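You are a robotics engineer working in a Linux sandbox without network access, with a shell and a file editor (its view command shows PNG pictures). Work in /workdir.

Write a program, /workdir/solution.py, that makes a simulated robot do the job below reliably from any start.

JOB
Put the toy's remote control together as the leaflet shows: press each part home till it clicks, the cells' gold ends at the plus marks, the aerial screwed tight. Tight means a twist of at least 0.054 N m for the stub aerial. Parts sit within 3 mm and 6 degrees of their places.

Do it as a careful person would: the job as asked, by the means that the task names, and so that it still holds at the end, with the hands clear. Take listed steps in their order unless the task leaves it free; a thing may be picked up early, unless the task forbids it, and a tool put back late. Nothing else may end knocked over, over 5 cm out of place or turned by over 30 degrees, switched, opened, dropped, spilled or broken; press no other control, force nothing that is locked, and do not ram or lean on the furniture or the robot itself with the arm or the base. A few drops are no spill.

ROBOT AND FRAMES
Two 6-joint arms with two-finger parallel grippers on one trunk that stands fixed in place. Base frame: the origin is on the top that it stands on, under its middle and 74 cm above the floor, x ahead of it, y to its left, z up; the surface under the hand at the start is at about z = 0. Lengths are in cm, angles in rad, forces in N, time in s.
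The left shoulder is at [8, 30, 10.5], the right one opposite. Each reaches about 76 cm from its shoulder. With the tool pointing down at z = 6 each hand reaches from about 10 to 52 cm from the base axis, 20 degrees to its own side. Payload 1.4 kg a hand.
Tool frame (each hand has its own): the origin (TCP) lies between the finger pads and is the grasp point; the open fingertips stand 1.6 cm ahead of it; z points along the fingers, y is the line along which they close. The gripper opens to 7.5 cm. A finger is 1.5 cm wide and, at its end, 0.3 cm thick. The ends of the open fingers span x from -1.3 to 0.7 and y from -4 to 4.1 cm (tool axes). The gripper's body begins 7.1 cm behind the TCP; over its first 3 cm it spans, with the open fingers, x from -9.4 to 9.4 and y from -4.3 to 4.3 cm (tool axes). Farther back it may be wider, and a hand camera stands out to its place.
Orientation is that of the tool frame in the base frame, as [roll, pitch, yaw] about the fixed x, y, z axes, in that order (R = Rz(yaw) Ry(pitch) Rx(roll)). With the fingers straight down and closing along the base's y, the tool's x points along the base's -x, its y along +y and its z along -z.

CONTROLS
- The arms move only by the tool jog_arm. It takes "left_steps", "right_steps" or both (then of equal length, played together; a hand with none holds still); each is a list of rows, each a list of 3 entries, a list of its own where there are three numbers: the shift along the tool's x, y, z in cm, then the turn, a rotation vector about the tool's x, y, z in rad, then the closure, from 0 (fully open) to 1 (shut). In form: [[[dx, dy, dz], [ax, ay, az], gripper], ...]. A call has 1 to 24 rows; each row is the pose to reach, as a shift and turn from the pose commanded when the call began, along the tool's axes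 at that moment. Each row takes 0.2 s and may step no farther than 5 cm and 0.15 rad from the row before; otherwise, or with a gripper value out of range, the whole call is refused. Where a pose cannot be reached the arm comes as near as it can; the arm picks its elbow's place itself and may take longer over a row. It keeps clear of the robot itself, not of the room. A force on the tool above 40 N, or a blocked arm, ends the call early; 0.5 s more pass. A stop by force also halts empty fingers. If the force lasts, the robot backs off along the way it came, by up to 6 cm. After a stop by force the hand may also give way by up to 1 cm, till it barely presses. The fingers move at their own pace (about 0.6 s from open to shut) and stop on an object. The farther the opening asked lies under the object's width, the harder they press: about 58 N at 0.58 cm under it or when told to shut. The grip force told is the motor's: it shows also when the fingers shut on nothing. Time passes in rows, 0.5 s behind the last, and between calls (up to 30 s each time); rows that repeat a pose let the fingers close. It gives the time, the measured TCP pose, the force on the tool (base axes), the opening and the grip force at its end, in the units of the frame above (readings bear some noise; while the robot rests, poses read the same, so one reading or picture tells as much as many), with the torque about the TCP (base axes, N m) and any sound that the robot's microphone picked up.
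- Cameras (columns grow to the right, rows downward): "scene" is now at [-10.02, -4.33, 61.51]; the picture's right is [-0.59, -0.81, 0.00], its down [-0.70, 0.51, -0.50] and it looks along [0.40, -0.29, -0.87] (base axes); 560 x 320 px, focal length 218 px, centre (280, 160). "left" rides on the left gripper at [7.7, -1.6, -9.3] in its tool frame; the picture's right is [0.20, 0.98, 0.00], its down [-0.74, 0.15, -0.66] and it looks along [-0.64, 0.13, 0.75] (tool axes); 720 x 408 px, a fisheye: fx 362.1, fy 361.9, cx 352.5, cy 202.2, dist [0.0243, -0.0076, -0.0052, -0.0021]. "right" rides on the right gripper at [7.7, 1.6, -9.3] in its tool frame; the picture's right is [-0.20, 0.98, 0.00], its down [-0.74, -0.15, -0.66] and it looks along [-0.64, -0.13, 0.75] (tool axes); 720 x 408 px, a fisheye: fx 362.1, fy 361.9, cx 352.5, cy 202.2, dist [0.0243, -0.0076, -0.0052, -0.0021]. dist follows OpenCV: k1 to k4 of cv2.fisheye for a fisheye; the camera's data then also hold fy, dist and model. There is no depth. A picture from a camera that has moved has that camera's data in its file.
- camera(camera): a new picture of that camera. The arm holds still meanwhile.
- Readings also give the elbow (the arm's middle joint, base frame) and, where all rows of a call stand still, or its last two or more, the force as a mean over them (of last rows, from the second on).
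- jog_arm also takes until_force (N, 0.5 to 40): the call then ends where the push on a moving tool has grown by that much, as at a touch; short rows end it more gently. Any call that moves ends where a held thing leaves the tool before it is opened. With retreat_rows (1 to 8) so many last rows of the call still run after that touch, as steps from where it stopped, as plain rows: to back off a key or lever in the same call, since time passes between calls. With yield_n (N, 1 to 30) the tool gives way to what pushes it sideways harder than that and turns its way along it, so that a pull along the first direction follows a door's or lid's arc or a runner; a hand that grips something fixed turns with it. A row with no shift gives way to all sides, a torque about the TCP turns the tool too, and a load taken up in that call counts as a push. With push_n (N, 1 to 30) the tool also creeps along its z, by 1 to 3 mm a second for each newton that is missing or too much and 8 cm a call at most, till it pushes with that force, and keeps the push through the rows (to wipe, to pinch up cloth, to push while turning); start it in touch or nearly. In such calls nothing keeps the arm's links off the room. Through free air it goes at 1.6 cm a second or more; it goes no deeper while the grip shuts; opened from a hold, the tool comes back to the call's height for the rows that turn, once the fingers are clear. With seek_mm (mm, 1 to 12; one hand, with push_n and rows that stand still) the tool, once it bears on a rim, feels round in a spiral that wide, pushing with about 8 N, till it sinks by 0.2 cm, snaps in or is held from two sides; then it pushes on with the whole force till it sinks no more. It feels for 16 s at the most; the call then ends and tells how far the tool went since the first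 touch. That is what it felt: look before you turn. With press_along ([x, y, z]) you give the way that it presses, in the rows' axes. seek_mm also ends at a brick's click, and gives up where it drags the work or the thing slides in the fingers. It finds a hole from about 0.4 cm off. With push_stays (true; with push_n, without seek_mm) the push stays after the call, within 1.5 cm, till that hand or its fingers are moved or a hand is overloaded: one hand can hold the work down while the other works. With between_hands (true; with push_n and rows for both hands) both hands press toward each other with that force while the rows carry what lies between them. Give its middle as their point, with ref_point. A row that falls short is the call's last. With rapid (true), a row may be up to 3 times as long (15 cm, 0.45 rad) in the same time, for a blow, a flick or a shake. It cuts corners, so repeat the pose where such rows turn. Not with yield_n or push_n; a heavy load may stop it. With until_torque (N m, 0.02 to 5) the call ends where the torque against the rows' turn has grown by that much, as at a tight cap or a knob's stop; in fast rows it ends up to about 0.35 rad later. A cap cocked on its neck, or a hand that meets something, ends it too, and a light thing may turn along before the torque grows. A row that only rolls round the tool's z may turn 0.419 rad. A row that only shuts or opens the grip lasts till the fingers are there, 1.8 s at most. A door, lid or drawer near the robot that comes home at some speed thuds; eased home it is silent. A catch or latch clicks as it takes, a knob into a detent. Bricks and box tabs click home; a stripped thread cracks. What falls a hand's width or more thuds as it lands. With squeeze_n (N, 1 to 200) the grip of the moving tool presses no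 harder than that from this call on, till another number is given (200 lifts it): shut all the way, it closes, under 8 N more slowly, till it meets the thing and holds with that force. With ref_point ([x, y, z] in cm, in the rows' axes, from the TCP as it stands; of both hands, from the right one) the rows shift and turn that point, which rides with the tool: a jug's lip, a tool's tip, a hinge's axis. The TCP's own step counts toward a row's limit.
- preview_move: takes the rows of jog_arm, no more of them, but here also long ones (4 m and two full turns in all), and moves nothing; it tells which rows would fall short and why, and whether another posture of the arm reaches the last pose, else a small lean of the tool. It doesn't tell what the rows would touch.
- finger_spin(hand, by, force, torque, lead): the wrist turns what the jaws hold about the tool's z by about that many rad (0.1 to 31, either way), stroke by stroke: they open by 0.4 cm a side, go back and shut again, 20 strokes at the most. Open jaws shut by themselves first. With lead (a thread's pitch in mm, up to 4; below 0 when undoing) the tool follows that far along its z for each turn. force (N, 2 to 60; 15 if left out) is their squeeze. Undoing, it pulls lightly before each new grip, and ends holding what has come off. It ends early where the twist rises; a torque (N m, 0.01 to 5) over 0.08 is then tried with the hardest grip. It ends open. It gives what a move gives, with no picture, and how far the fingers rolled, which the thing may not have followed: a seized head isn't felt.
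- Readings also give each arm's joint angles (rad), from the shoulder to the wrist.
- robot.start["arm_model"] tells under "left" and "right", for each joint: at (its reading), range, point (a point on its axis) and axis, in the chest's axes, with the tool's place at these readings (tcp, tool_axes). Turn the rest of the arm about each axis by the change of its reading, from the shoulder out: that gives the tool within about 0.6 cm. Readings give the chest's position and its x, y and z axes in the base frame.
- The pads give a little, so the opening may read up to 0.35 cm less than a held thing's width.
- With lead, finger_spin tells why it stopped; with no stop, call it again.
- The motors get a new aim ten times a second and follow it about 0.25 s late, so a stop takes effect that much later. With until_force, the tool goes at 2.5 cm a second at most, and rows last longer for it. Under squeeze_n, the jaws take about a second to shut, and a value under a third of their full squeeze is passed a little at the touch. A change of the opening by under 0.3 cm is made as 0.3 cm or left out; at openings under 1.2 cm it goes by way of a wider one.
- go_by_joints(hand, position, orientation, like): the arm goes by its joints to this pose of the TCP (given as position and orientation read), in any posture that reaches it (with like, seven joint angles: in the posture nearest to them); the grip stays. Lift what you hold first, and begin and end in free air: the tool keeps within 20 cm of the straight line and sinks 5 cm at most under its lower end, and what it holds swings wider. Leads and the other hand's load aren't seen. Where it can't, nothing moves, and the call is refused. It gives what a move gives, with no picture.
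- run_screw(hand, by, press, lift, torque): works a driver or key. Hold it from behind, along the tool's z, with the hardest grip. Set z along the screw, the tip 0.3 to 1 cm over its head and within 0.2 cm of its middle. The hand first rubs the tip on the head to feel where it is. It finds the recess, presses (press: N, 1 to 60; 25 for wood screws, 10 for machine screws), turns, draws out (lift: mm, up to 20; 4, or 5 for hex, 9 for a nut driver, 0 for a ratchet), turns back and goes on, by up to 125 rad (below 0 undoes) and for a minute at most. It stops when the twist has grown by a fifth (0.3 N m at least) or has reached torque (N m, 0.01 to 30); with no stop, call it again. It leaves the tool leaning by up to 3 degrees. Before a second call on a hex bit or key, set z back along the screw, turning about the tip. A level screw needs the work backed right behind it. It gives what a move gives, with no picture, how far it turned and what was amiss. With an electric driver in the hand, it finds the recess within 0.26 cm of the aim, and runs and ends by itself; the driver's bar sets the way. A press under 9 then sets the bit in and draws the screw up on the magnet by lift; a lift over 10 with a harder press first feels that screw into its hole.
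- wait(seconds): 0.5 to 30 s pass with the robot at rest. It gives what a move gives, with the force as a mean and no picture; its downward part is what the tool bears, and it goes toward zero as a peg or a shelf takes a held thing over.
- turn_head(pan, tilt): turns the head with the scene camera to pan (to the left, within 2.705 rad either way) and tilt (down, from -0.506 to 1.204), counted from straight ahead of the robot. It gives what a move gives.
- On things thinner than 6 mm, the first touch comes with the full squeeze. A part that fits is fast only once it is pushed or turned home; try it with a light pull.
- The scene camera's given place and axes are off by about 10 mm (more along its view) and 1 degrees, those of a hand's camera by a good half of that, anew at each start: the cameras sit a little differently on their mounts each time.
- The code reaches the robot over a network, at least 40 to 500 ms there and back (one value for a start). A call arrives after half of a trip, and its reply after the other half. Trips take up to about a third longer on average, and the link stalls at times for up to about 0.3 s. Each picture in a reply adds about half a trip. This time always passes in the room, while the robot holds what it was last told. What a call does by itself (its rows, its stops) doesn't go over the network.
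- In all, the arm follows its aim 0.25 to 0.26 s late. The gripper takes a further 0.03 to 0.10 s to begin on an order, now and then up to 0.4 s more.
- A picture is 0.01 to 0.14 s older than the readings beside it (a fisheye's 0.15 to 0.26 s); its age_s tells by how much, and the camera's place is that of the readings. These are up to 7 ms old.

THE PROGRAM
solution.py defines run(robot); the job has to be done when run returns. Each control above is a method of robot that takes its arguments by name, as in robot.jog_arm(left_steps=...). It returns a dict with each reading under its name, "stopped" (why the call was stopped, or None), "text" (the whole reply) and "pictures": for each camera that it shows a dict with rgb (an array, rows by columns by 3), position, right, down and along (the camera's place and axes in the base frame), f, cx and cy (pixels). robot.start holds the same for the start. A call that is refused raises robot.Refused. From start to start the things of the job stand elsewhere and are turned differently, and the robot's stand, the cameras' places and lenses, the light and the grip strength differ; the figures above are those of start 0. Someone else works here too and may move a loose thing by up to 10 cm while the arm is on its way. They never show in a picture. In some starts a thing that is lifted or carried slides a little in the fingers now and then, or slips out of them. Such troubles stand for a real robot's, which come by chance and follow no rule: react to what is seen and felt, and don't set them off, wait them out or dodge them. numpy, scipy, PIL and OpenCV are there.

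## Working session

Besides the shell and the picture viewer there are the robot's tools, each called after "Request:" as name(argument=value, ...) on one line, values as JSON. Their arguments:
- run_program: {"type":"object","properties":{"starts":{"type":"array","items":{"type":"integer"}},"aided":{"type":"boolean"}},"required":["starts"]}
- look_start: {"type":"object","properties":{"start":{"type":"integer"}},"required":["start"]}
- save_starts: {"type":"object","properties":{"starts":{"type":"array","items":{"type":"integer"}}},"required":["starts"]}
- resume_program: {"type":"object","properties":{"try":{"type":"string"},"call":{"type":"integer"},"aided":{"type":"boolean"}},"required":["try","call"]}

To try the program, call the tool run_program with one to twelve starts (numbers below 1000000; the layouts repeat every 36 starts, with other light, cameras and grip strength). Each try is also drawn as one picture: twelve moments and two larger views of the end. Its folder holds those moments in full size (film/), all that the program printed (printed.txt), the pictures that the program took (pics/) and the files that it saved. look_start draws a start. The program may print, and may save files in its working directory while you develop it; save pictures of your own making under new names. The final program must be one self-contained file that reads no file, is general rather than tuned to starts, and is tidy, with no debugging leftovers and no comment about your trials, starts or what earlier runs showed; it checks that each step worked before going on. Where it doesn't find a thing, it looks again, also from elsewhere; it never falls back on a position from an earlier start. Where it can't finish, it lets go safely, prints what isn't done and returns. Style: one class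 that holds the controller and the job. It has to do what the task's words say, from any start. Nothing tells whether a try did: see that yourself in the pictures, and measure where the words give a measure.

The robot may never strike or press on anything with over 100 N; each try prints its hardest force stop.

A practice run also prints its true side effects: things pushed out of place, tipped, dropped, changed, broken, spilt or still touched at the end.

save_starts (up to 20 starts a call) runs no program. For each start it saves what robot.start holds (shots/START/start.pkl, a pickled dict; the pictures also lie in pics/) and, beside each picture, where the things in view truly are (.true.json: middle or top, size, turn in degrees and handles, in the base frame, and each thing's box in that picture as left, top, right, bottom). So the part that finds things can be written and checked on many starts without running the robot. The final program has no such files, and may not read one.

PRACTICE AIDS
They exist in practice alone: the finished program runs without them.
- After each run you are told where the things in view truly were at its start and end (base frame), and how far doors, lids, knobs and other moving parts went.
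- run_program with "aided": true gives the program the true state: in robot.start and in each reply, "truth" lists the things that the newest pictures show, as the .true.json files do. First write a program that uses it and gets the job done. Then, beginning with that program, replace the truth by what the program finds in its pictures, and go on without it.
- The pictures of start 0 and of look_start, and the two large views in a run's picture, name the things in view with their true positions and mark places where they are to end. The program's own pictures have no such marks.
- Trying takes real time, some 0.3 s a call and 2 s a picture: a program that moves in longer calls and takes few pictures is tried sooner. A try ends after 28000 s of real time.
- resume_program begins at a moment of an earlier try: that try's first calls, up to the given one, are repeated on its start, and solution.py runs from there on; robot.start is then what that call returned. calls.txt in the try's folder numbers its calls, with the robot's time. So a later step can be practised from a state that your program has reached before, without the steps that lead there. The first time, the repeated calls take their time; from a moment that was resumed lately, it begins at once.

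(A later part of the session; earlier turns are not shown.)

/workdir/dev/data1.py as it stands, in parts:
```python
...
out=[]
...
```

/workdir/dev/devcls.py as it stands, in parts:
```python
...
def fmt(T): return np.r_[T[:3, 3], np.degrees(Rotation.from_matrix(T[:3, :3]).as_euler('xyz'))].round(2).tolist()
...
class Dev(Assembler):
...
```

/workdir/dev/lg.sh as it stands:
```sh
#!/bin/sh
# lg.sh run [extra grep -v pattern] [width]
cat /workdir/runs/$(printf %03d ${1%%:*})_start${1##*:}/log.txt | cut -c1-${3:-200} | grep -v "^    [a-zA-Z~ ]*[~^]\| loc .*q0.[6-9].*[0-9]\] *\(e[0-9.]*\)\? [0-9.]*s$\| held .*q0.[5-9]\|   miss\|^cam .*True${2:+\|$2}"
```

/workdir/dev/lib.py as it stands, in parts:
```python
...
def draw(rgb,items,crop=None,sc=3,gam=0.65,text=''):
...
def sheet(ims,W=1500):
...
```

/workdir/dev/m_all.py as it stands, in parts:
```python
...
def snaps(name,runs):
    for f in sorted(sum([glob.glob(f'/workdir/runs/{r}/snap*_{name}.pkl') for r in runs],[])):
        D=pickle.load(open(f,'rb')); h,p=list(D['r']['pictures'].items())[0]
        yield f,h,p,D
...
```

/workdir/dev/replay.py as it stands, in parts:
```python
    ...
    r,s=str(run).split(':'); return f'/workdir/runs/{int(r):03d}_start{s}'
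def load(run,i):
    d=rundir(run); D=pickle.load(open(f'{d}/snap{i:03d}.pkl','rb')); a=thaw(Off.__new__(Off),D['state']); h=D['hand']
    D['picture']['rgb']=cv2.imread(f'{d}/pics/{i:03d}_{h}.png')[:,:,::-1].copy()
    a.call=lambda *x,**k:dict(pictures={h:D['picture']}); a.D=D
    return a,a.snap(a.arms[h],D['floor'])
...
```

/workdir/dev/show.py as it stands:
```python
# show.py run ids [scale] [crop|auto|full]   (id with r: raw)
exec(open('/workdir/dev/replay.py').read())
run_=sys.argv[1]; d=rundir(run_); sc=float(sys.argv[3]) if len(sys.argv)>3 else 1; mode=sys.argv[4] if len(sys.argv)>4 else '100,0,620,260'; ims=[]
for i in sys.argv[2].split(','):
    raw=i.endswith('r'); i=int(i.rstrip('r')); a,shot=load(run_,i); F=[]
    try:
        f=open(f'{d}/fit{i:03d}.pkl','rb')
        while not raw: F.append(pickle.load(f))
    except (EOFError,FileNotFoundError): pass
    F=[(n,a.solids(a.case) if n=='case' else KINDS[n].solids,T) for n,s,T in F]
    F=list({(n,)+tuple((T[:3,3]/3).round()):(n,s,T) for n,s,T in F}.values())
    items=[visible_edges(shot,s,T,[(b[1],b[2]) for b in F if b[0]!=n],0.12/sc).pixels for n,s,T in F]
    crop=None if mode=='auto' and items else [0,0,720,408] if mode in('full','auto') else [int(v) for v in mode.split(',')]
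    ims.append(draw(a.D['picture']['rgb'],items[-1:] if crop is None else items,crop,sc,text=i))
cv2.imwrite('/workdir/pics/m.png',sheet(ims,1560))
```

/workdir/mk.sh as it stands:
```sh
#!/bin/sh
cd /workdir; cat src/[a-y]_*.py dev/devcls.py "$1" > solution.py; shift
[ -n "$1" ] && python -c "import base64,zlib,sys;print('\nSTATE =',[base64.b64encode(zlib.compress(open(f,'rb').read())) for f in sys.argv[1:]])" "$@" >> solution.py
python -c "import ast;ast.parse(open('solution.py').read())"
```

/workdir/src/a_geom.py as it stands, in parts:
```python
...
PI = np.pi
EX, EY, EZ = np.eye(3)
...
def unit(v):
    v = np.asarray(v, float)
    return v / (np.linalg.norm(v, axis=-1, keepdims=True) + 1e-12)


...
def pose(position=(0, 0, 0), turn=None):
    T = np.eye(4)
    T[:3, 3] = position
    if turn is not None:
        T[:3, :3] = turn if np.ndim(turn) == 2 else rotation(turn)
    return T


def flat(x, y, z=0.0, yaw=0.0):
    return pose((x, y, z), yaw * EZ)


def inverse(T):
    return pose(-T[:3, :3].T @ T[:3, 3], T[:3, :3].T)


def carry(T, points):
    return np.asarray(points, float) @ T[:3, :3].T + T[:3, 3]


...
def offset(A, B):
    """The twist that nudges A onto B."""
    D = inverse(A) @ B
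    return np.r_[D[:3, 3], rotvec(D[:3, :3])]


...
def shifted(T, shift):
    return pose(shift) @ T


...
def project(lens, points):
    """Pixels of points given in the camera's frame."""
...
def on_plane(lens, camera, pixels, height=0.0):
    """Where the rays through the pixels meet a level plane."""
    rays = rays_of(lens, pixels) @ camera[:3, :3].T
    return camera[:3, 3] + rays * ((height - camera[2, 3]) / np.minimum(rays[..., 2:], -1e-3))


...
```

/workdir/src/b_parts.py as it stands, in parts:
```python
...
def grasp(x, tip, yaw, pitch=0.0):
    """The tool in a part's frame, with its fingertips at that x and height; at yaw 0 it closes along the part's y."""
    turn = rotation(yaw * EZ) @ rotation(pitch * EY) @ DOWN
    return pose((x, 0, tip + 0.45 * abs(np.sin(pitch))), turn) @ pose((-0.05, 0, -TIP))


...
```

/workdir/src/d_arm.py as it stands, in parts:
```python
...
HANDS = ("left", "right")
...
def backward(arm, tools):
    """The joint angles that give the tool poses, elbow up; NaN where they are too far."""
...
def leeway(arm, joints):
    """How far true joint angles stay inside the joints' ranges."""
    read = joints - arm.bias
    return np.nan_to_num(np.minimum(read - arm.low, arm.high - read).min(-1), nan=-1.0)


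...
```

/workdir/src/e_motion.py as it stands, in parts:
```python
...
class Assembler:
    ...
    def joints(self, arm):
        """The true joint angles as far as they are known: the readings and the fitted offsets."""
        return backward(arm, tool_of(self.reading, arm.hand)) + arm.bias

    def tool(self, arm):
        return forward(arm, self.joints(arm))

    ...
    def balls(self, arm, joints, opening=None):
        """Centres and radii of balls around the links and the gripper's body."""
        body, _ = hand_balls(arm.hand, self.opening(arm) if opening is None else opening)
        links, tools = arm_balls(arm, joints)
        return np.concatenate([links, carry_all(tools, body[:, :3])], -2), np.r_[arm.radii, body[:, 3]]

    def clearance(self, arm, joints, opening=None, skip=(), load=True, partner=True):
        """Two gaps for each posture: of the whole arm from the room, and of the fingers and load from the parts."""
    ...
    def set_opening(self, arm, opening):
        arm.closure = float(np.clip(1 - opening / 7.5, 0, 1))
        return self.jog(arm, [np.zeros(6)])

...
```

View /workdir/runs/039_start61/film.png

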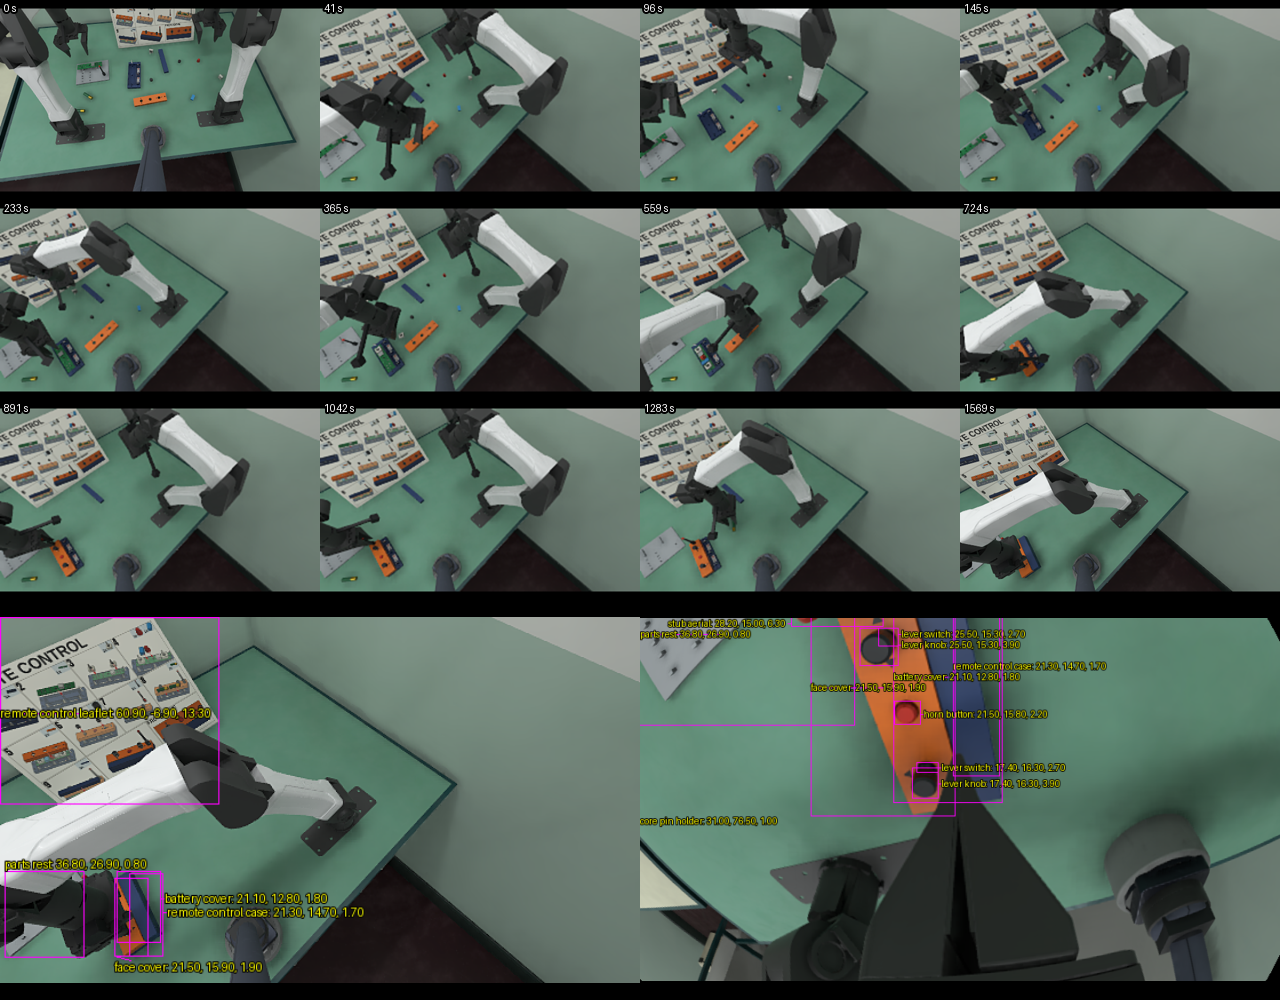

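```bash
cd /workdir && dev/lg.sh 39:39 "press\|touch\|grip\|TAP\|truth\| held \|snap\|  hold\|      at" 170 | head -70; echo ======; dev/lg.sh 39:45 "press\|touch\|grip\|TAP\|truth\| held \|snap\|      at" 170 | head -70
```

```text
STEP 0 survey CHECKPOINT 0
   bias c31 [-1.4  0.6 -0.9 -2.3 -0.5 -1.3] [0.2  0.44 0.67 0.44 0.18 0.29]
   bias c43 [-0.8 -0.2 -0.1  1.1  1.8  1.7] [0.31 0.25 0.26 0.17 0.15 0.26]
 loc 59 l rest None 0.1s
 loc 59 l board None 0.1s
DONE survey calls 74 cpu 43 t 153 
STEP 1 settle_case CHECKPOINT 74
   station c76 ((2.9207801624619063), (0.0773648665073674), ([26., -4.]), (0.5235987755982988))
   plan c76 ('case', 'right', (0.1547297330147348), (0.1547297330147348))
DONE settle_case calls 27 cpu 3 t 189 
STEP 2 board CHECKPOINT 101
   plan c104 ('board', 'left', (0.5579284152496939), (0.0))
DONE board calls 37 cpu 4 t 239 [([0.0, 1.17, 1.7], [1.2, 2.3], 0, 0)]
STEP 3 switch CHECKPOINT 138
   plan c140 ('lying switch', 'right', (0.0), (0.0))
 loc 147 r lying switch None 0.3s
   TROUBLE c147 the lying switch is not where it was
   plan c153 ('lying switch', 'right', (0.0), (0.0))
   plan c176 ('switch', 'left', (0.0), (0.0))
DONE switch calls 71 cpu 11 t 346 [([4.13, 1.25, 2.7], [1.4, 4.1], 89, 0)]
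STEP 4 switch CHECKPOINT 209
   plan c211 ('lying switch', 'right', (0.0), (0.0))
   plan c231 ('switch', 'right', (0.0), (0.0))
DONE switch calls 56 cpu 8 t 421 [([-4.08, 1.17, 2.7], [1.4, 4.1], 0, 0), ([4.13, 1.25, 2.7], [1.4, 4.1], 89, 0)]
STEP 5 button CHECKPOINT 265
   plan c267 ('button', 'right', (0.0), (0.0))
   seat c299 ('button', (0.76), (0.78), ([-0.17,  0.02,  0.21, -0.01, -0.02, -0.01]))
DONE button calls 34 cpu 4 t 463 [([-0.08, 1.22, 2.2], [1.4, 3.1], 150, 0)]
STEP 6 module CHECKPOINT 299
   plan c301 ('module', 'right', (0.0), (0.0))
DONE module calls 53 cpu 5 t 534 [([-1.89, 1.13, 1.8], [1.4, 2.3], -179, 0)]
STEP 7 face cover CHECKPOINT 352
   plan c354 ('face cover', 'right', (0.0), (0.0))
 loc 369 r case None 0.2s
   TROUBLE c369 the case is not where it was
   plan c384 ('face cover', 'left', (0.0), (0.0))
DONE face cover calls 69 cpu 7 t 631 [([0.05, 1.25, 1.9], [1.2, 2.7], 0, 0)]
STEP 8 knob CHECKPOINT 421
   plan c424 ('knob', 'right', (0.0), (0.0))
 loc 427 r knob None 0.3s
   TROUBLE c427 the knob is not where it was
   plan c432 ('knob', 'right', (0.0), (0.0))
DONE knob calls 42 cpu 6 t 687 [([4.08, 1.16, 3.9], [3.3, 4.5], -2, 0)]
STEP 9 knob CHECKPOINT 463
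   plan c466 ('knob', 'left', (inf), (0.0))
   TROUBLE c466 no hand can take the knob
   plan c473 ('knob', 'left', (inf), (0.0))
   TROUBLE c473 no hand can take the knob
   plan c480 ('knob', 'left', (inf), (0.0))
   TROUBLE c480 no hand can take the knob
   plan c487 ('knob', 'left', (inf), (0.0))
   TROUBLE c487 no hand can take the knob
   plan c494 ('knob', 'left', (inf), (0.0))
   TROUBLE c494 no hand can take the knob
   plan c501 ('knob', 'left', (inf), (0.0))
   TROUBLE c501 no hand can take the knob
   plan c508 ('knob', 'left', (inf), (0.0))
   TROUBLE c508 no hand can take the knob
   plan c515 ('knob', 'left', (inf), (0.0))
   TROUBLE c515 no hand can take the knob
END 516
======
STEP 0 survey CHECKPOINT 0
   !! c9 None ['right hand out of reach, approached as far as the arm can: row 1 (row 1: joint 4 at its end (1 is at the shoulder); short by 0.3 cm and 0.017 rad)']
   !! c10 None ['right hand out of reach, approached as far as the arm can: row 1 (row 1: joint 4 at its end (1 is at the shoulder); short by 0.7 cm and 0.0 rad)']
   bias c23 [ 0.5 -0.5 -0.2 -3.1  1.4 -0.7] [1.03 0.51 0.47 0.28 0.25 0.56]
   bias c31 [-2.2 -0.4  0.9  2.4 -1.4  0.6] [0.54 0.79 0.69 0.34 0.19 0.57]
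 loc 37 r knob None 0.0s
 loc 42 l module q0.59 s0.68 n28 [42.23, 2.02, 0.01, -0.16, 0.21, 67.41] e1.6 0.1s
 loc 50 l cell None 0.1s
 loc 58 r face cover q0.57 s0.69 n206 [27.56, -28.0, -0.1, 0.23, -0.4, 106.65] e2.0 0.2s
DONE survey calls 65 cpu 132 t 217 
STEP 1 settle_case CHECKPOINT 65
   station c67 ((6.820789225450874), (0.13220151316055478), ([26.,  0.]), (0.0))
   plan c67 ('case', 'left', (0.26440302632110957), (0.26440302632110957))
   hold c82 [0.13, 0.07, -0.07] [0.1, -0.1, -0.0]
DONE settle_case calls 27 cpu 3 t 255 
STEP 2 board CHECKPOINT 92
   plan c94 ('board', 'left', (0.6121813731197978), (0.0))
   hold c109 [0.04, -0.11, 0.09] [0.0, -0.2, -0.1]
DONE board calls 41 cpu 5 t 311 [([0.06, 1.1, 1.7], [1.2, 2.3], 0, 0)]
STEP 3 switch CHECKPOINT 133
   plan c135 ('lying switch', 'right', (0.1476968303109169), (0.0))
   hold c145 [0.04, 0.07, 0.19] [-0.0, -0.1, 0.4]
   plan c156 ('switch', 'right', (0.0), (0.0))
   hold c171 [-0.01, -0.07, 0.06] [-0.1, 0.3, -0.2]
DONE switch calls 56 cpu 9 t 396 [([4.06, 1.09, 2.7], [1.4, 4.1], 90, 0)]
STEP 4 switch CHECKPOINT 189
   plan c191 ('lying switch', 'right', (0.0), (0.0))
 loc 194 r lying switch None 0.1s
   TROUBLE c194 the lying switch is not where it was
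   plan c201 ('lying switch', 'left', (0.0), (0.0))
   hold c216 [-0.07, -0.04, 0.04] [-0.0, 0.1, -0.4]
   TROUBLE c218 the lying switch has slipped out
 loc 224 l lying switch None 0.8s
   plan c226 ('lying switch', 'right', (3.054252720379413), (0.0))
   relay c226 ('right', (3.054252720379413), ([12.,  0.]))
 loc 230 r lying switch None 0.5s
   TROUBLE c230 the lying switch is not where it was
 loc 236 l lying switch None 0.7s
 loc 238 l lying switch None 0.7s
 loc 241 r lying switch q0.55 s0.45 n67 [17.04, 1.96, -0.04, 0.39, 0.75, -18.08] e0.7 0.7s
   plan c241 ('lying switch', 'left', (inf), (0.0))
   TROUBLE c241 no hand can take the lying switch
 loc 246 l lying switch None 0.7s
 loc 248 l lying switch None 0.7s
 loc 251 r lying switch q0.51 s0.47 n61 [17.1, 2.09, -0.3, -0.12, 0.55, -17.69] e0.7 0.7s
   plan c251 ('lying switch', 'left', (inf), (0.0))
   TROUBLE c251 no hand can take the lying switch
 loc 256 l lying switch None 0.7s
 loc 258 l lying switch None 0.7s
 loc 261 r lying switch q0.53 s0.44 n67 [17.11, 2.11, -0.26, 0.03, 0.4, -17.39] e0.6 0.7s
   plan c261 ('lying switch', 'left', (inf), (0.0))
   TROUBLE c261 no hand can take the lying switch
 loc 266 l lying switch None 0.6s
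 loc 268 l lying switch None 0.6s
 loc 271 r lying switch q0.50 s0.44 n63 [17.14, 2.0, -0.15, -0.14, 0.76, -17.68] e0.7 0.6s
   plan c271 ('lying switch', 'left', (inf), (0.0))
   TROUBLE c271 no hand can take the lying switch
 loc 276 l lying switch None 0.6s
 loc 278 l lying switch None 0.6s
 loc 281 r lying switch q0.59 s0.42 n71 [17.13, 2.03, -0.26, -0.13, 0.8, -17.3] e0.7 0.8s
   plan c281 ('lying switch', 'left', (inf), (0.0))
   TROUBLE c281 no hand can take the lying switch
END 281
```

```bash
cd /workdir && dev/lg.sh 39:56 "press\|touch\|grip\|TAP\|truth\| held \|snap\|  hold\|      at" 170 | head -50; sed -n '/STEP 6/,$p' runs/039_start56/log.txt | cut -c1-170 | head -90
```

```text
STEP 0 survey CHECKPOINT 0
   bias c23 [ 1.  -0.4  1.   2.4  0.9  0.7] [0.92 0.44 0.39 0.23 0.17 0.9 ]
   bias c31 [-0.6 -0.3  1.   2.6 -1.  -0.9] [0.59 0.46 0.37 0.27 0.27 0.82]
 loc 39 r face cover None 0.1s
 loc 39 r module None 0.1s
DONE survey calls 42 cpu 27 t 91 
STEP 1 settle_case CHECKPOINT 42
   station c45 ((1.8068177437256683), (0.0), ([24.,  0.]), (0.0))
   plan c45 ('case', 'left', (0.0), (0.0))
DONE settle_case calls 31 cpu 5 t 150 
STEP 2 board CHECKPOINT 73
   plan c76 ('board', 'left', (0.16572597908493436), (0.0))
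DONE board calls 47 cpu 6 t 228 [([-0.02, 1.17, 1.7], [1.2, 2.3], 0, 0)]
STEP 3 switch CHECKPOINT 120
   plan c123 ('lying switch', 'right', (0.5695705760175004), (0.0))
 loc 126 r lying switch None 0.5s
   TROUBLE c126 the lying switch is not where it was
   plan c131 ('lying switch', 'right', (0.5034478278040816), (0.0))
   plan c152 ('switch', 'right', (0.0), (0.0))
DONE switch calls 70 cpu 12 t 352 [([4.17, 1.11, 2.7], [1.4, 4.1], 89, 0)]
STEP 4 switch CHECKPOINT 190
   plan c192 ('lying switch', 'right', (0.012698584349769115), (0.0))
   plan c209 ('switch', 'right', (0.0), (0.0))
DONE switch calls 54 cpu 6 t 435 [([4.12, 1.03, 2.7], [1.4, 4.1], 89, 0), ([-4.08, 1.17, 2.7], [1.4, 4.1], 179, 0)]
STEP 5 button CHECKPOINT 244
   plan c246 ('button', 'right', (0.11762485124701794), (0.0))
   seat c285 ('button', (0.68), (0.8), ([-0.06,  0.  ,  0.18,  0.01, -0.02,  0.01]))
DONE button calls 41 cpu 10 t 508 [([0.03, 1.03, 2.2], [1.4, 3.1], -77, 0)]
STEP 6 module CHECKPOINT 285
   plan c287 ('module', 'right', (3.568434234281466), (0.0))
   relay c287 ('right', (2.050631220301978), ([18.,  2.]))
   plan c311 ('module', 'right', (0.0), (0.0))
   TROUBLE c373 the module does not sit home
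   TROUBLE c395 the module does not sit home
   TROUBLE c418 the module does not sit home
   TROUBLE c440 the module does not sit home
   TROUBLE c463 the module does not sit home
   TROUBLE c486 the module does not sit home
   TROUBLE c509 the module does not sit home
   TROUBLE c532 the module does not sit home
END 533
STEP 6 module CHECKPOINT 285
 loc 287 r module q0.75 s0.73 n81 [13.27, -22.49, -0.0, -0.16, -0.04, 20.48] e1.5 0.2s
   plan c287 ('module', 'right', (3.568434234281466), (0.0))
   relay c287 ('right', (2.050631220301978), ([18.,  2.]))
 loc 290 r module q0.88 s0.75 n104 [13.13, -22.38, 0.19, -0.34, 0.02, 20.04] e1.6 0.2s
 loc 293 r module q0.82 s0.71 n110 [13.04, -22.35, 0.19, -0.75, -0.08, 20.13] e1.7 0.2s
   touch c295 -23.18 -10.16 0.21 -179.29 -22.45 169.61 F 0.3 -0.1 2.7 o 4.14
 loc 296 r module q0.73 s0.78 n116 [13.02, -22.41, 0.26, 0.46, 0.23, 20.77] e1.7 0.0s
   grip c301 2.52 52.2 [-0.2, -0.8, 0.7]
   hold c301 [-0.1, -0.01, -0.1] [-0.3, 0.2, 0.1]
   touch c305 -6.93 8.4 0.07 0.15 0.5 120.1 F -0.7 0.7 2.5 o 2.52
 loc 311 l module q0.83 s0.77 n89 [17.63, 1.36, 0.19, 0.49, 0.78, 149.36] e1.1 0.2s
   plan c311 ('module', 'right', (0.0), (0.0))
 loc 315 r module q0.88 s0.80 n105 [17.78, 2.03, 0.01, -0.65, -0.61, 149.31] e0.6 0.2s
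 loc 318 r module q0.93 s0.86 n128 [17.88, 2.01, 0.12, -1.01, -0.8, 149.03] e0.5 0.2s
   touch c320 -6.81 8.61 -0.05 -178.74 0.68 -60.6 F 0.1 1.2 4.3 o 4.22
 loc 321 r module q0.93 s0.81 n139 [17.85, 2.0, 0.08, -1.12, -0.91, 148.61] e0.6 0.0s
   grip c327 2.55 51.8 [0.1, 0.2, -0.2]
   hold c327 [0.04, -0.2, 0.13] [-0.3, -0.2, -0.0]
 loc 330 r case q0.85 s0.72 n1396 [28.03, -1.95, 0.03, 0.16, 0.15, 29.57] e0.9 0.3s
 held 330 module () q0.88 s0.84 n65 d [-0.19, 0.0, -0.03] [0.0, 0.6, -0.1] open 2.55
   miss c330 [0.19, 0.22, 4.97] [0.6, 0.1, 0.8]
 loc 332 r case q0.84 s0.72 n1541 [28.04, -1.96, -0.02, -0.07, 0.02, 29.71] e0.9 0.3s
 held 332 module () q0.86 s0.79 n64 d [0.0, -0.0, -0.0] [0.1, -0.1, -0.1] open 2.55
   miss c332 [0.11, 0.06, 0.26] [0.3, 0.0, -0.1]
 loc 334 r case q0.82 s0.70 n1459 [27.94, -1.94, 0.0, -0.09, 0.08, 29.68] e1.0 0.3s
 held 334 module () q0.62 s0.72 n43 d [-0.02, -0.0, 0.0] [-0.2, -0.4, 0.4] open 2.55
   miss c334 [-0.02, -0.09, -0.07] [0.2, -0.3, -0.6]
   touch c336 -1.82 1.09 1.65 -0.07 -0.16 -0.1 F 1.1 0.8 4.7 o 2.55
 loc 337 r case q0.82 s0.71 n1484 [27.87, -1.84, -0.03, 0.11, -0.04, 29.88] e0.9 0.3s
 held 337 module () q0.53 s0.82 n41 d [0.02, 0.0, 0.01] [0.1, -1.0, -0.4] open 2.55
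   miss c337 [0.07, -0.13, 0.32] [-0.4, -1.1, 0.1]
   TAP c337 -1.83 1.02 1.68 -0.42 -1.09 0.12 F 1.1 0.8 4.7 o 2.55
      truth [([-1.94, 1.05, 2.3], [1.8, 2.8], -180, 2)]
   press c338 -1.81 0.9 1.56 -0.53 -0.97 -0.0 F 0.3 -0.6 9.3 o 2.55
   press c339 -1.82 0.99 1.7 -0.42 -0.98 0.05 F -0.8 -0.2 2.9 o 2.55
 loc 340 r case q0.83 s0.70 n1482 [27.83, -1.81, -0.01, 0.14, 0.08, 29.81] e1.0 0.3s
 held 340 module () q0.49 s0.82 n43 d [-0.0, 0.0, 0.0] [-0.0, -0.0, 0.1] open 2.55
   miss c340 [0.07, -0.13, 0.31] [-0.4, -1.1, 0.1]
   TAP c340 -1.83 1.02 1.67 -0.42 -1.1 0.11 F -0.8 -0.2 2.9 o 2.55
      truth [([-1.94, 1.05, 2.3], [1.8, 2.8], -180, 2)]
   touch c342 -1.85 1.09 1.45 -0.18 -0.02 0.13 F 0.3 0.6 3.7 o 2.55
 loc 343 r case q0.84 s0.67 n1566 [27.77, -1.74, -0.02, 0.12, -0.02, 29.96] e1.0 0.3s
 held 343 module () q0.78 s0.78 n56 d [0.01, 0.0, -0.03] [-0.1, -0.6, 0.1] open 2.55
   miss c343 [0.01, 0.01, 0.13] [-0.1, -0.5, 0.0]
   TAP c343 -1.89 1.16 1.49 -0.11 -0.51 0.01 F 0.3 0.6 3.7 o 2.55
      truth [([-1.8, 1.08, 1.9], [1.5, 2.4], -180, 0)]
   press c344 -1.89 1.12 1.37 -0.29 -0.62 0.01 F 0.1 0.9 9.9 o 2.55
   press c345 -1.91 1.12 1.49 0.13 -0.63 0.12 F -0.1 1.3 2.7 o 2.55
   press c346 -1.92 1.14 1.31 -0.11 -0.62 0.12 F -0.8 0.9 13.7 o 2.55
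   press c347 -1.9 1.13 1.17 -0.11 -0.51 0.01 F -1.3 -0.8 18.0 o 2.55
   press c348 -1.94 1.13 1.1 -0.11 -0.51 0.06 F -0.9 0.3 22.6 o 2.55
   press c349 -1.95 1.14 1.04 -0.26 -0.1 0.11 F -2.0 -0.4 25.7 o 2.55
   press c350 -2.15 1.04 0.84 -0.37 0.19 0.05 F 0.2 0.7 29.7 o 2.55
   press c351 -1.97 1.19 1.41 0.19 -0.35 0.11 F 0.7 0.4 4.2 o 2.55
   !! c352 None ['heard: snap']
 loc 355 r case q0.83 s0.72 n1562 [27.58, -1.59, 0.04, 0.04, 0.03, 30.44] e1.2 0.3s
   grip c357 0.0 40.5 [0.2, -0.8, -0.2]
 loc 360 l case q0.79 s0.64 n1413 [27.79, -1.66, 0.29, -0.21, 0.31, 30.04] e1.0 0.3s
 loc 362 l case q0.76 s0.68 n1447 [27.9, -1.65, 0.23, -0.42, 0.38, 30.12] e0.9 0.3s
   touch c364 -1.68 1.11 2.25 179.83 -0.26 179.99 F 0.7 0.1 4.1 o 0.0
   press c365 -1.62 1.21 2.14 179.77 -0.04 179.92 F -0.9 -0.7 11.1 o 0.0
   press c366 -1.59 1.21 2.08 179.77 -0.05 179.81 F -1.5 -0.1 12.7 o 0.0
   press c367 -1.64 1.27 1.99 179.54 -0.17 179.7 F -0.4 -0.8 18.9 o 0.0
   press c368 -1.72 1.31 1.91 179.37 -0.16 179.71 F -0.2 -0.8 22.7 o 0.0
   press c369 -1.75 1.52 1.6 178.8 -0.28 179.78 F -0.5 -0.5 27.7 o 0.0
   press c370 -1.73 1.62 1.35 178.17 -0.29 179.73 F -1.3 -0.2 30.2 o 0.0
   press c371 -1.65 1.19 2.24 179.67 -0.74 179.97 F -0.8 0.8 3.6 o 0.0
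   TROUBLE c373 the module does not sit home
      at fasten:1881 < fit_part:1903
 loc 377 r case q0.82 s0.67 n1542 [27.86, -1.68, 0.01, 0.05, -0.01, 30.06] e1.0 0.3s
   grip c379 0.0 39.9 [-0.8, 0.3, 0.9]
 loc 382 l case q0.79 s0.63 n1381 [27.89, -1.79, 0.18, -0.2, 0.39, 29.8] e1.0 0.3s
 loc 384 l case q0.73 s0.66 n1422 [27.95, -1.72, 0.16, -0.3, 0.37, 30.03] e0.9 0.3s
   touch c386 -1.77 0.97 2.24 179.76 0.11 179.79 F 0.9 -1.0 4.8 o 0.0
   press c387 -1.74 1.0 2.11 179.99 0.05 179.79 F 0.3 0.5 11.8 o 0.0
   press c388 -1.76 1.04 2.04 179.94 0.11 179.79 F -0.2 1.1 14.2 o 0.0
   press c389 -1.79 1.08 1.98 179.93 0.11 179.79 F 0.5 0.4 20.0 o 0.0
   press c390 -1.88 1.13 1.89 179.54 -0.12 179.69 F -0.5 1.3 23.1 o 0.0
   press c391 -1.85 1.39 1.47 178.91 -0.24 179.82 F -0.5 1.5 26.8 o 0.0
   press c392 -1.96 1.44 1.31 178.5 -0.19 179.65 F 1.0 -0.2 30.1 o 0.0
   press c393 -1.87 0.97 2.22 -179.89 -0.29 179.81 F 0.2 -0.7 3.9 o 0.0
   TROUBLE c395 the module does not sit home
      at fasten:1881 < fit_part:1903
 loc 399 r case q0.83 s0.69 n1508 [27.91, -1.74, -0.02, -0.01, 0.13, 30.01] e0.9 0.3s
   grip c401 0.0 40.2 [0.1, -0.4, 0.3]
 loc 404 l case q0.79 s0.63 n1374 [27.97, -1.75, 0.13, -0.11, 0.46, 29.99] e0.9 0.3s
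 loc 407 l case q0.77 s0.66 n1485 [27.92, -1.86, 0.12, -0.51, 0.43, 29.79] e1.0 0.3s
   touch c409 -1.75 1.04 2.23 -179.73 -0.12 -179.9 F 0.1 0.2 4.7 o 0.0
   press c410 -1.77 1.14 2.09 -179.85 -0.01 179.98 F 0.0 1.3 10.3 o 0.0
```

```bash
cd /workdir && export OMP_NUM_THREADS=1 && ls runs/039_start39/snap4[6-7]* && python dev/show.py 39:39 466 1.3 full && cp pics/m.png pics/a.png && python dev/show.py 39:45 224,236,238,241 3 250,60,470,220 && python -c "
import cv2,numpy as np
a=cv2.imread('pics/a.png');b=cv2.imread('pics/m.png');cv2.imwrite('pics/m.png',np.vstack([a,b]))"
```

```text
runs/039_start39/snap463.pkl
runs/039_start39/snap466.pkl
runs/039_start39/snap470.pkl
runs/039_start39/snap473.pkl
runs/039_start39/snap477.pkl[ WARN:0@0.368] global loadsave.cpp:275 findDecoder imread_('/workdir/runs/039_start39/pics/466_right.png'): can't open/read file: check file path/integrity
Traceback (most recent call last):
  File "/workdir/dev/show.py", line 5, in <module>
    raw=i.endswith('r'); i=int(i.rstrip('r')); a,shot=load(run_,i); F=[]
                                                      ~~~~^^^^^^^^
  File "<string>", line 11, in load
TypeError: 'NoneType' object is not subscriptable
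```

```bash
cd /workdir && ls runs/039_start39/pics | grep png | tr '\n' ' '; ls runs/039_start39/pics | wc -l; ls runs/039_start39/snap* | wc -l; ls runs/039_start61/pics | wc -l; ls runs/039_start61/snap* | wc -l; tail -3 runs/039_start39/calls.txt; cat runs/039_start39/printed.txt
```

```text
000_left.png 000_right.png 000_scene.png 002_scene.png 004_scene.png 006_scene.png 011_right.png 014_left.png 016_right.png 019_right.png 021_left.png 024_right.png 026_left.png 029_left.png 033_left.png 036_left.png 038_left.png 042_right.png 045_right.png 049_right.png 051_right.png 054_right.png 056_right.png 059_left.png 062_right.png 064_left.png 067_right.png 070_right.png 072_right.png 075_left.png 078_left.png 082_right.png 084_right.png 087_left.png 089_left.png 092_right.png 094_right.png 097_right.png 100_right.png 103_right.png 108_right.png 125_right.png 128_left.png 132_left.png 135_left.png 138_left.png 147_left.png 150_left.png 153_left.png 156_left.png 159_left.png 166_left.png 168_left.png 173_right.png 176_right.png 179_right.png 183_left.png 187_right.png 190_right.png 208_left.png 211_left.png 215_left.png 218_left.png 225_left.png 228_left.png 231_left.png 234_left.png 244_left.png 246_right.png 249_right.png 251_right.png 267_right.png 270_right.png 273_right.png 277_right.png 285_right.png 288_right.png 290_right.png 294_right.png 297_right.png 303_right.png 305_right.png 308_right.png 312_right.png 315_right.png 322_right.png 324_right.png 326_right.png 328_right.png 332_right.png 338_right.png 339_right.png 341_right.png 344_right.png 348_right.png 352_right.png 362_right.png 364_right.png 366_right.png 369_right.png 372_right.png 376_right.png 379_right.png 382_right.png 385_right.png 395_right.png 397_right.png 400_right.png 402_right.png 405_right.png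 412_right.png 425_right.png 428_left.png 431_left.png 433_left.png 436_left.png 445_left.png 447_left.png 449_left.png 451_left.png 453_left.png 456_left.png 467_left.png 470_right.png 473_right.png 476_right.png 478_right.png 482_right.png 485_right.png 488_right.png 496_right.png 499_right.png 501_right.png 504_right.png 510_right.png 514_right.png 518_right.png 521_right.png 526_right.png 529_right.png 533_right.png 537_right.png 541_right.png 544_right.png 549_right.png 552_right.png 556_right.png 559_right.png 564_right.png 567_right.png 300
144
400
194
514 866.2 s jog_arm
515 866.3 s camera
516 876.2 s jog_arm
Stopped because no hand can take the knob. Not done: knob, aerial, cell, cell, battery cover
```

```bash
cd /workdir && python - <<'EOF'
s=open('dev/replay.py').read()
s=s.replace("cv2.imread(f'{d}/pics/{i:03d}_{h}.png')","cv2.imread(picfile(d,i))")
s=s.replace("def load(run,i):","""def snaps(d): return sorted(int(os.path.basename(f)[4:-4]) for f in glob.glob(d+'/snap*.pkl'))
def picfile(d,i):
    P=sorted((int(os.path.basename(f).split('_')[0]),f) for f in glob.glob(d+'/pics/*.png') if 'scene' not in f); S=snaps(d)
    return P[S.index(i)-len(S)][1]
def load(run,i):""")
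open('dev/replay.py','w').write(s)
EOF
export OMP_NUM_THREADS=1; python dev/show.py 39:39 466 1.3 full && cp pics/m.png pics/a.png && python dev/show.py 39:45 224,236,238,241 2.3 270,70,440,200 && python -c "
import cv2,numpy as np
a=cv2.imread('pics/a.png');b=cv2.imread('pics/m.png');cv2.imwrite('pics/m.png',np.vstack([a,b]))"
```

```text
(no output)
```

View /workdir/pics/m.png

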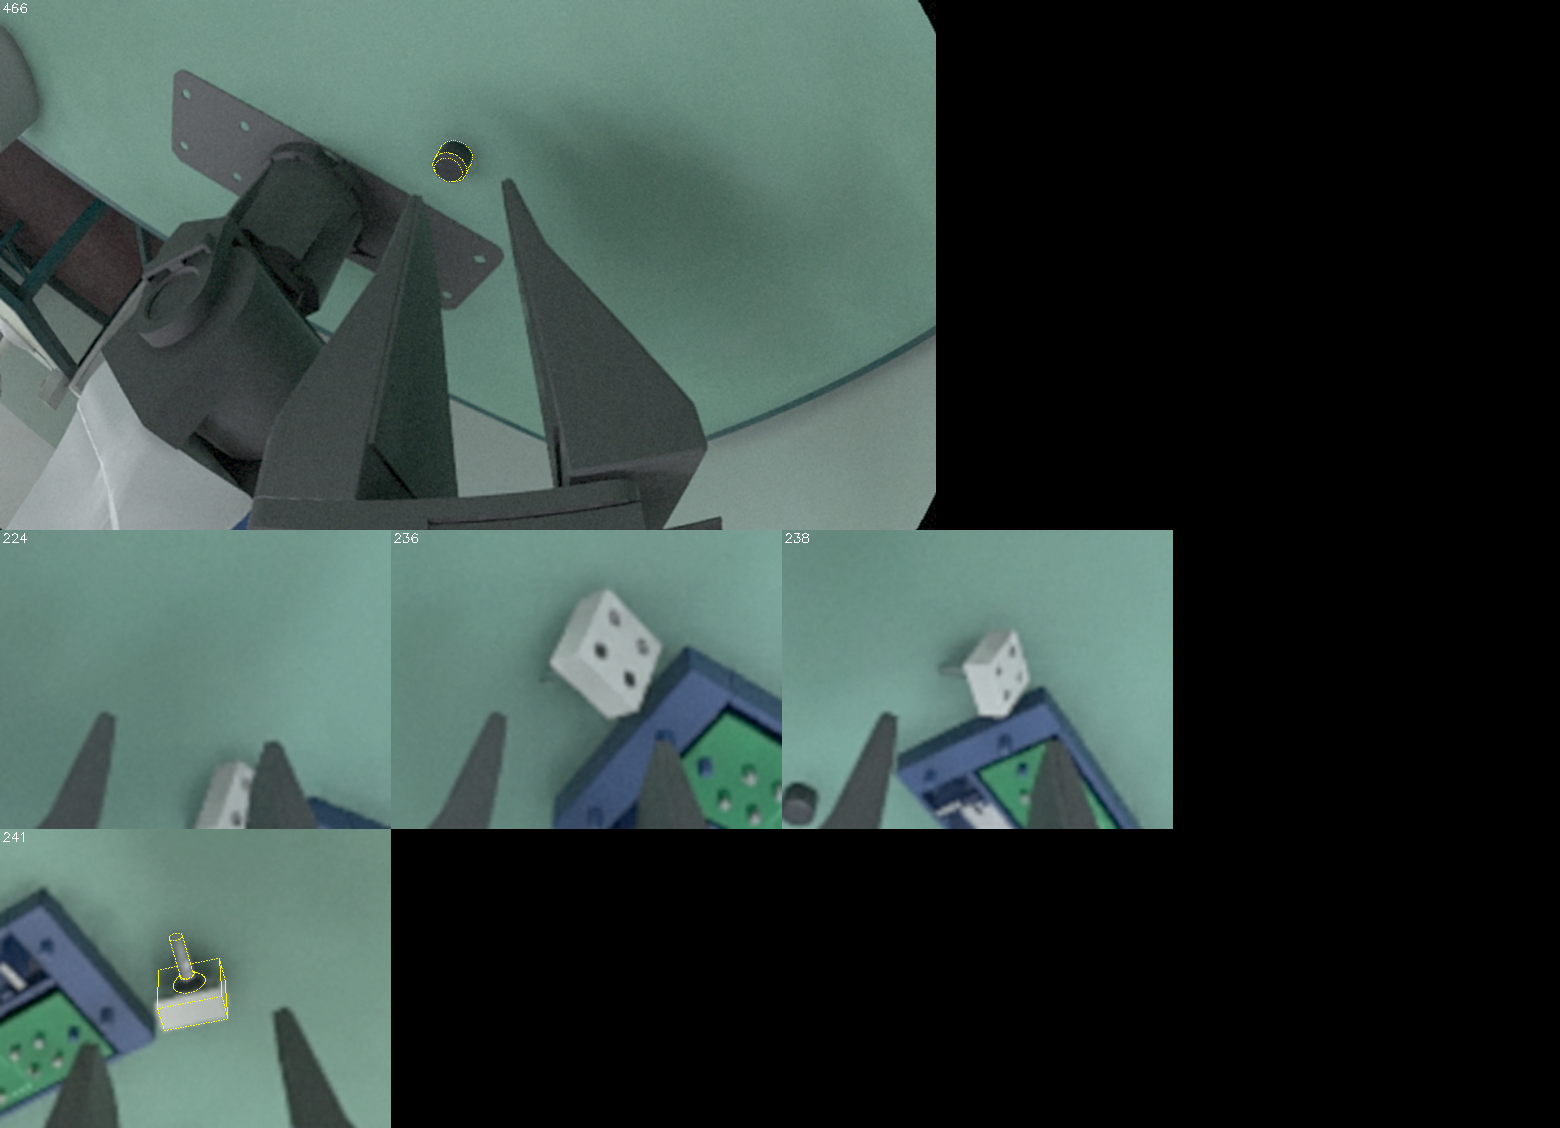

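```bash
cd /workdir && export OMP_NUM_THREADS=1 && cat > /tmp/a.py <<'EOF'
exec(open('/workdir/dev/replay.py').read())
a,shot=load('39:39',466)
px=np.array([(176,68),(172,150),(503,252),(453,312),(340,163)])/1.3
print(on_plane(shot.lens,shot.camera,px,0.3))
arm=a.arms['right']; print(arm.points, arm.home, arm.low, arm.high, arm.tool)
ims=[]
for i in (466,470,473):
    a,shot=load('39:39',i); arm=shot.arm; print(a.joints(arm), fmt(shot.camera))
    c,r=a.balls(arm,a.joints(arm)); V=inverse(shot.camera); items=[]
    for cc,rr in list(zip(carry(V,c),r))[:len(arm.radii)]:
        if np.linalg.norm(cc)>rr+8:
            u=unit(cc); e1=unit(np.cross(u,EY)); e2=np.cross(u,e1); s=rr/np.linalg.norm(cc); t=np.linspace(0,2*PI,200)[:,None]
            items.append(project(shot.lens,u*np.sqrt(1-s*s)+s*(np.cos(t)*e1+np.sin(t)*e2)))
    ims.append(draw(a.D['picture']['rgb'],items,[0,0,720,408],1.08,text=i))
cv2.imwrite('/workdir/pics/m.png',sheet(ims,1560))
EOF
python /tmp/a.py
```

```text
[[  9.27 -20.24   0.3 ]
 [  2.86 -19.85   0.3 ]
 [  8.68 -39.71   0.3 ]
 [  2.02 -39.93   0.3 ]
 [  8.68 -30.57   0.3 ]]
[[  6.   -30.01   6.41]
 [  8.   -30.01  10.5 ]
 [ 19.77 -30.01  34.13]
 [ 44.95 -30.01  35.7 ]
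 [ 44.95 -30.01  28.3 ]
 [ 44.95 -30.01  28.3 ]] [0.   0.46 1.29 1.39 1.57 0.  ] [-2.58 -1.54  0.03 -1.54  0.03 -2.06] [3.02 2.06 3.05 1.54 3.11 2.06] [[ -1.     0.     0.    40.55]
 [  0.     1.     0.   -30.01]
 [  0.     0.    -1.    11.67]
 [  0.     0.     0.     1.  ]]
[-0.82 -0.32  2.28  1.48  1.6   1.66] [25.11, -34.43, 16.28, 131.7, 15.93, -64.72]
[0.93 0.18 1.76 1.11 1.57 0.02] [17.81, -11.72, 17.13, 133.43, -0.78, 130.0]
[-0.81 -0.34  2.3   1.46  1.6   1.68] [25.08, -34.24, 15.82, 131.57, 15.46, -65.27]
```

View /workdir/pics/m.png

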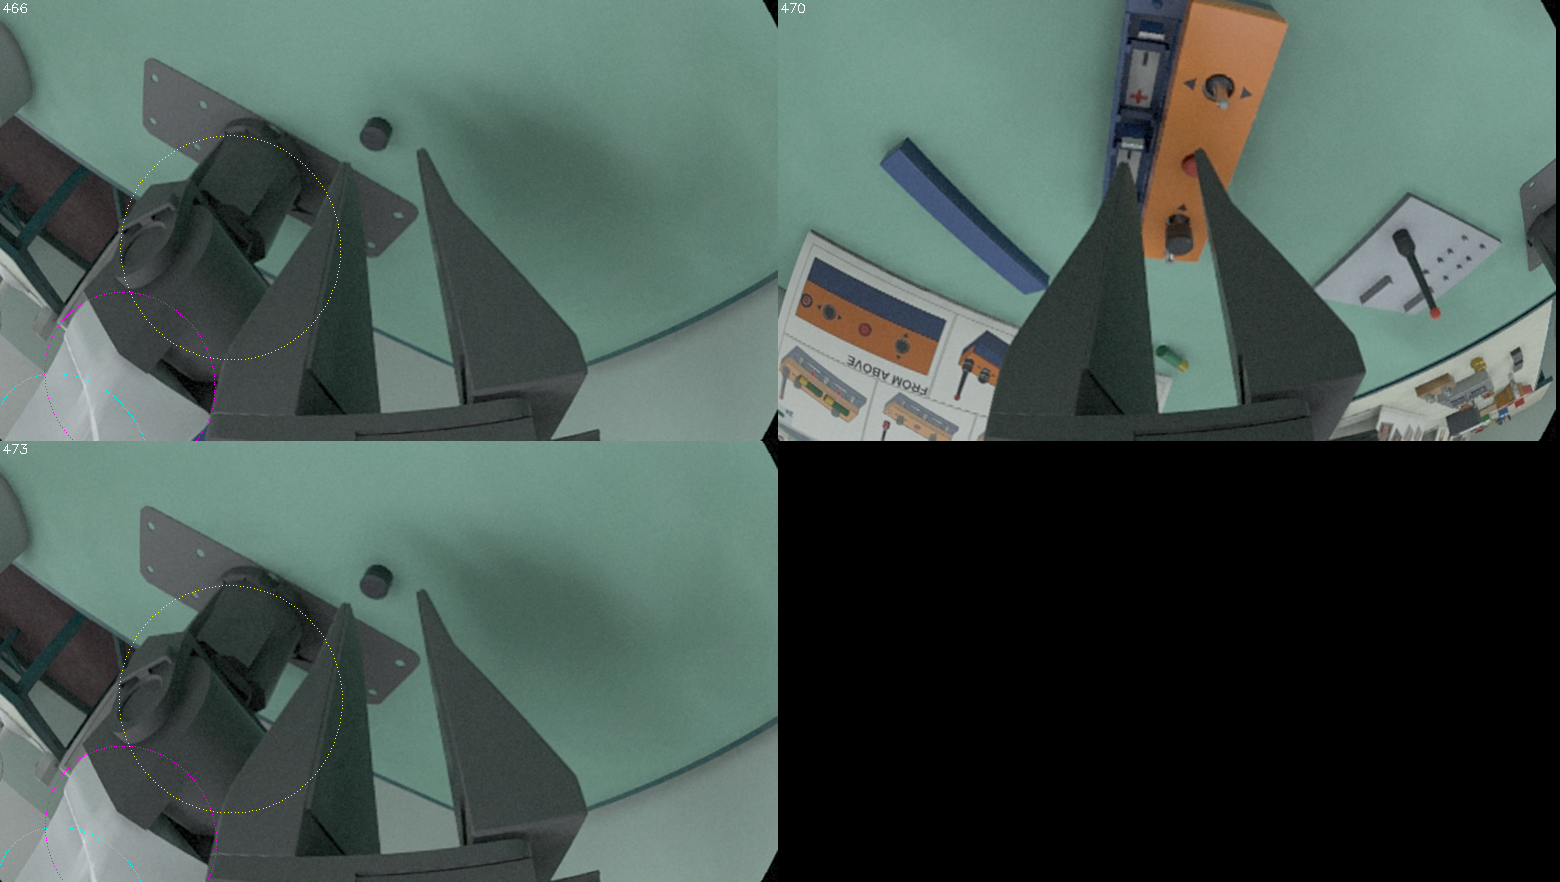

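```bash
cd /workdir && cat > dev/x_prev.py <<'EOF'
def run(robot):
    d = Dev(robot); rng = np.random.default_rng(0); out = []
    for hand in HANDS:
        arm = d.arms[hand]; arm.caution = 0
        for opening in (2.5, 5.0):
            d.set_opening(arm, opening); n = 0
            while n < 220:
                r, b = rng.uniform(5, 14), rng.uniform(-0.6, 0.6)
                T = flat(*(arm.points[0, :2] + r * np.array([np.cos(b), np.sin(b)])), rng.choice([0, 0, 2, 4]), b + rng.uniform(-2.2, 2.2)) @ pose(turn=(rng.uniform(-.3, .3), 0, 0)) @ grasp(0, 0.3, 0, rng.uniform(-0.9, 0.9))
                q = backward(arm, T)
                if leeway(arm, q) < 0.02: continue
                room = d.clearance(arm, q[None], opening, partner=False)[0][0]
                if not -5 < room < 2.5: continue
                out1 = shifted(T, 9 * np.array([np.cos(b), np.sin(b), 0.3]))
                if leeway(arm, backward(arm, out1)) < 0.0: continue
                n += 1; T0 = d.tool(arm)
                rows = [offset(T0, X) for X in (out1, T)]
                try: text = robot.preview_move(**{hand + '_steps': [[r[:3].tolist(), r[3:].tolist(), arm.closure] for r in rows]})['text']
                except robot.Refused as e: text = 'REFUSED ' + str(e)
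                out.append((hand, opening, q, T, room, text))
    pickle.dump((out, d.arms), open('prev.pkl', 'wb'))
EOF
./mk.sh dev/x_prev.py
```

```text
(no output)
```

Request:
run_program(starts=[0], aided=true)

```text
start 0: the program ran to its end; ended at 143 s after 884 calls; force stops 0; side effects: none; picture: runs/040_start0/film.png
truly, at the start (base frame, cm): remote control case middle [22.7, -13.3, 1.7], turned -19.0 degrees; horn button middle [35.5, -25.3, 0.9], turned -48.0 degrees; battery cell middle [19.0, 7.9, 0.7], turned 19.0 degrees; battery cell middle [29.1, 6.5, 1.3], turned -52.0 degrees; circuit board middle [35.7, 6.9, 2.0], turned -113.0 degrees; lever switch middle [18.0, -26.5, 1.0], turned 47.0 degrees; lever switch middle [29.7, -33.3, 1.0], turned -152.0 degrees; radio module middle [27.1, -43.7, 0.5], turned -19.0 degrees; face cover middle [15.3, -56.9, 0.7], turned 169.0 degrees; lever knob middle [23.8, -23.9, 0.6], turned 22.0 degrees; stub aerial middle [27.4, 3.1, 4.2], turned -113.0 degrees; battery cover middle [42.3, -12.7, 0.6], turned 93.0 degrees; parts rest middle [32.4, 7.3, 0.8], turned -113.0 degrees; remote control leaflet middle [61.1, -8.8, 13.3], turned -91.0 degrees; core pin holder middle [31.0, 61.5, 1.0], turned -90.0 degrees
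truly, at the end (base frame, cm): remote control case middle [22.7, -13.3, 1.7], turned -19.0 degrees; horn button middle [35.5, -25.3, 0.9], turned -48.0 degrees; battery cell middle [19.0, 7.9, 0.7], turned 19.0 degrees; battery cell middle [29.1, 6.5, 1.3], turned -52.0 degrees; circuit board middle [35.7, 6.9, 2.0], turned -113.0 degrees; lever switch middle [18.0, -26.5, 1.0], turned 47.0 degrees; lever switch middle [29.7, -33.3, 1.0], turned -152.0 degrees; radio module middle [27.1, -43.7, 0.5], turned -19.0 degrees; face cover middle [15.3, -56.9, 0.7], turned 169.0 degrees; lever knob middle [23.8, -23.9, 0.6], turned 22.0 degrees; stub aerial middle [27.4, 3.1, 4.2], turned -113.0 degrees; battery cover middle [42.3, -12.7, 0.6], turned 93.0 degrees; parts rest middle [32.4, 7.3, 0.8], turned -113.0 degrees; remote control leaflet middle [61.1, -8.8, 13.3], turned -91.0 degrees; core pin holder middle [31.0, 61.5, 1.0], turned -90.0 degrees
```

```bash
cd /workdir && export OMP_NUM_THREADS=1 && cat > /tmp/a.py <<'EOF'
exec(open('/workdir/dev/replay.py').read())
import re,collections
out,arms=pickle.load(open('runs/040_start0/prev.pkl','rb'))
C=collections.Counter(re.sub(r'[-\d.]+','#',o[5])[:230] for o in out)
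for k,v in C.most_common(12): print(v,repr(k))
room=np.array([o[4] for o in out]); ok=np.array(['row 2' not in o[5] for o in out])
for lo in np.arange(-5,2.5,.5): m=(room>=lo)&(room<lo+.5); print(lo,m.sum(),ok[m].mean().round(2))
EOF
python /tmp/a.py
```

```text
322 'every row is in reach'
180 "left hand would fall short: row # (row #: the arm would meet the robot's body; short by # cm and # rad; no clear posture reaches the last pose from here; it does with the tool turned by [#, #, #] rad about the base axes)"
150 "right hand would fall short: row # (row #: the arm would meet the robot's body; short by # cm and # rad; no clear posture reaches the last pose from here; it does with the tool turned by [#, #, #] rad about the base axes)"
94 "right hand would fall short: row # (row #: the arm would meet the robot's body; short by # cm and # rad; no clear posture reaches the last pose from here)"
91 "left hand would fall short: row # (row #: the arm would meet the robot's body; short by # cm and # rad; no clear posture reaches the last pose from here)"
22 "left hand would fall short: row #, # (row #: the arm would meet the robot's body; short by # cm and # rad; no clear posture reaches the last pose from here)"
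18 "right hand would fall short: row #, # (row #: the arm would meet the robot's body; short by # cm and # rad; no clear posture reaches the last pose from here)"
1 "left hand would fall short: row #, # (row #: the arm would meet the robot's body; short by # cm and # rad; no clear posture reaches the last pose from here; it does with the tool turned by [#, #, #] rad about the base axes)"
1 "right hand would fall short: row #, # (row #: the arm would meet the robot's body; short by # cm and # rad; no clear posture reaches the last pose from here; it does with the tool turned by [#, #, #] rad about the base axes)"
1 'right hand would fall short: row # (row #: joint # at its end (# is at the shoulder); short by # cm and # rad; another posture of the arm reaches the last pose)'
-5.0 96 0.3
-4.5 122 0.27
-4.0 139 0.33
-3.5 94 0.28
-3.0 94 0.24
-2.5 93 0.39
-2.0 75 0.53
-1.5 63 0.59
-1.0 28 0.82
-0.5 28 0.86
0.0 15 1.0
0.5 18 1.0
1.0 3 1.0
1.5 5 1.0
2.0 7 1.0
```

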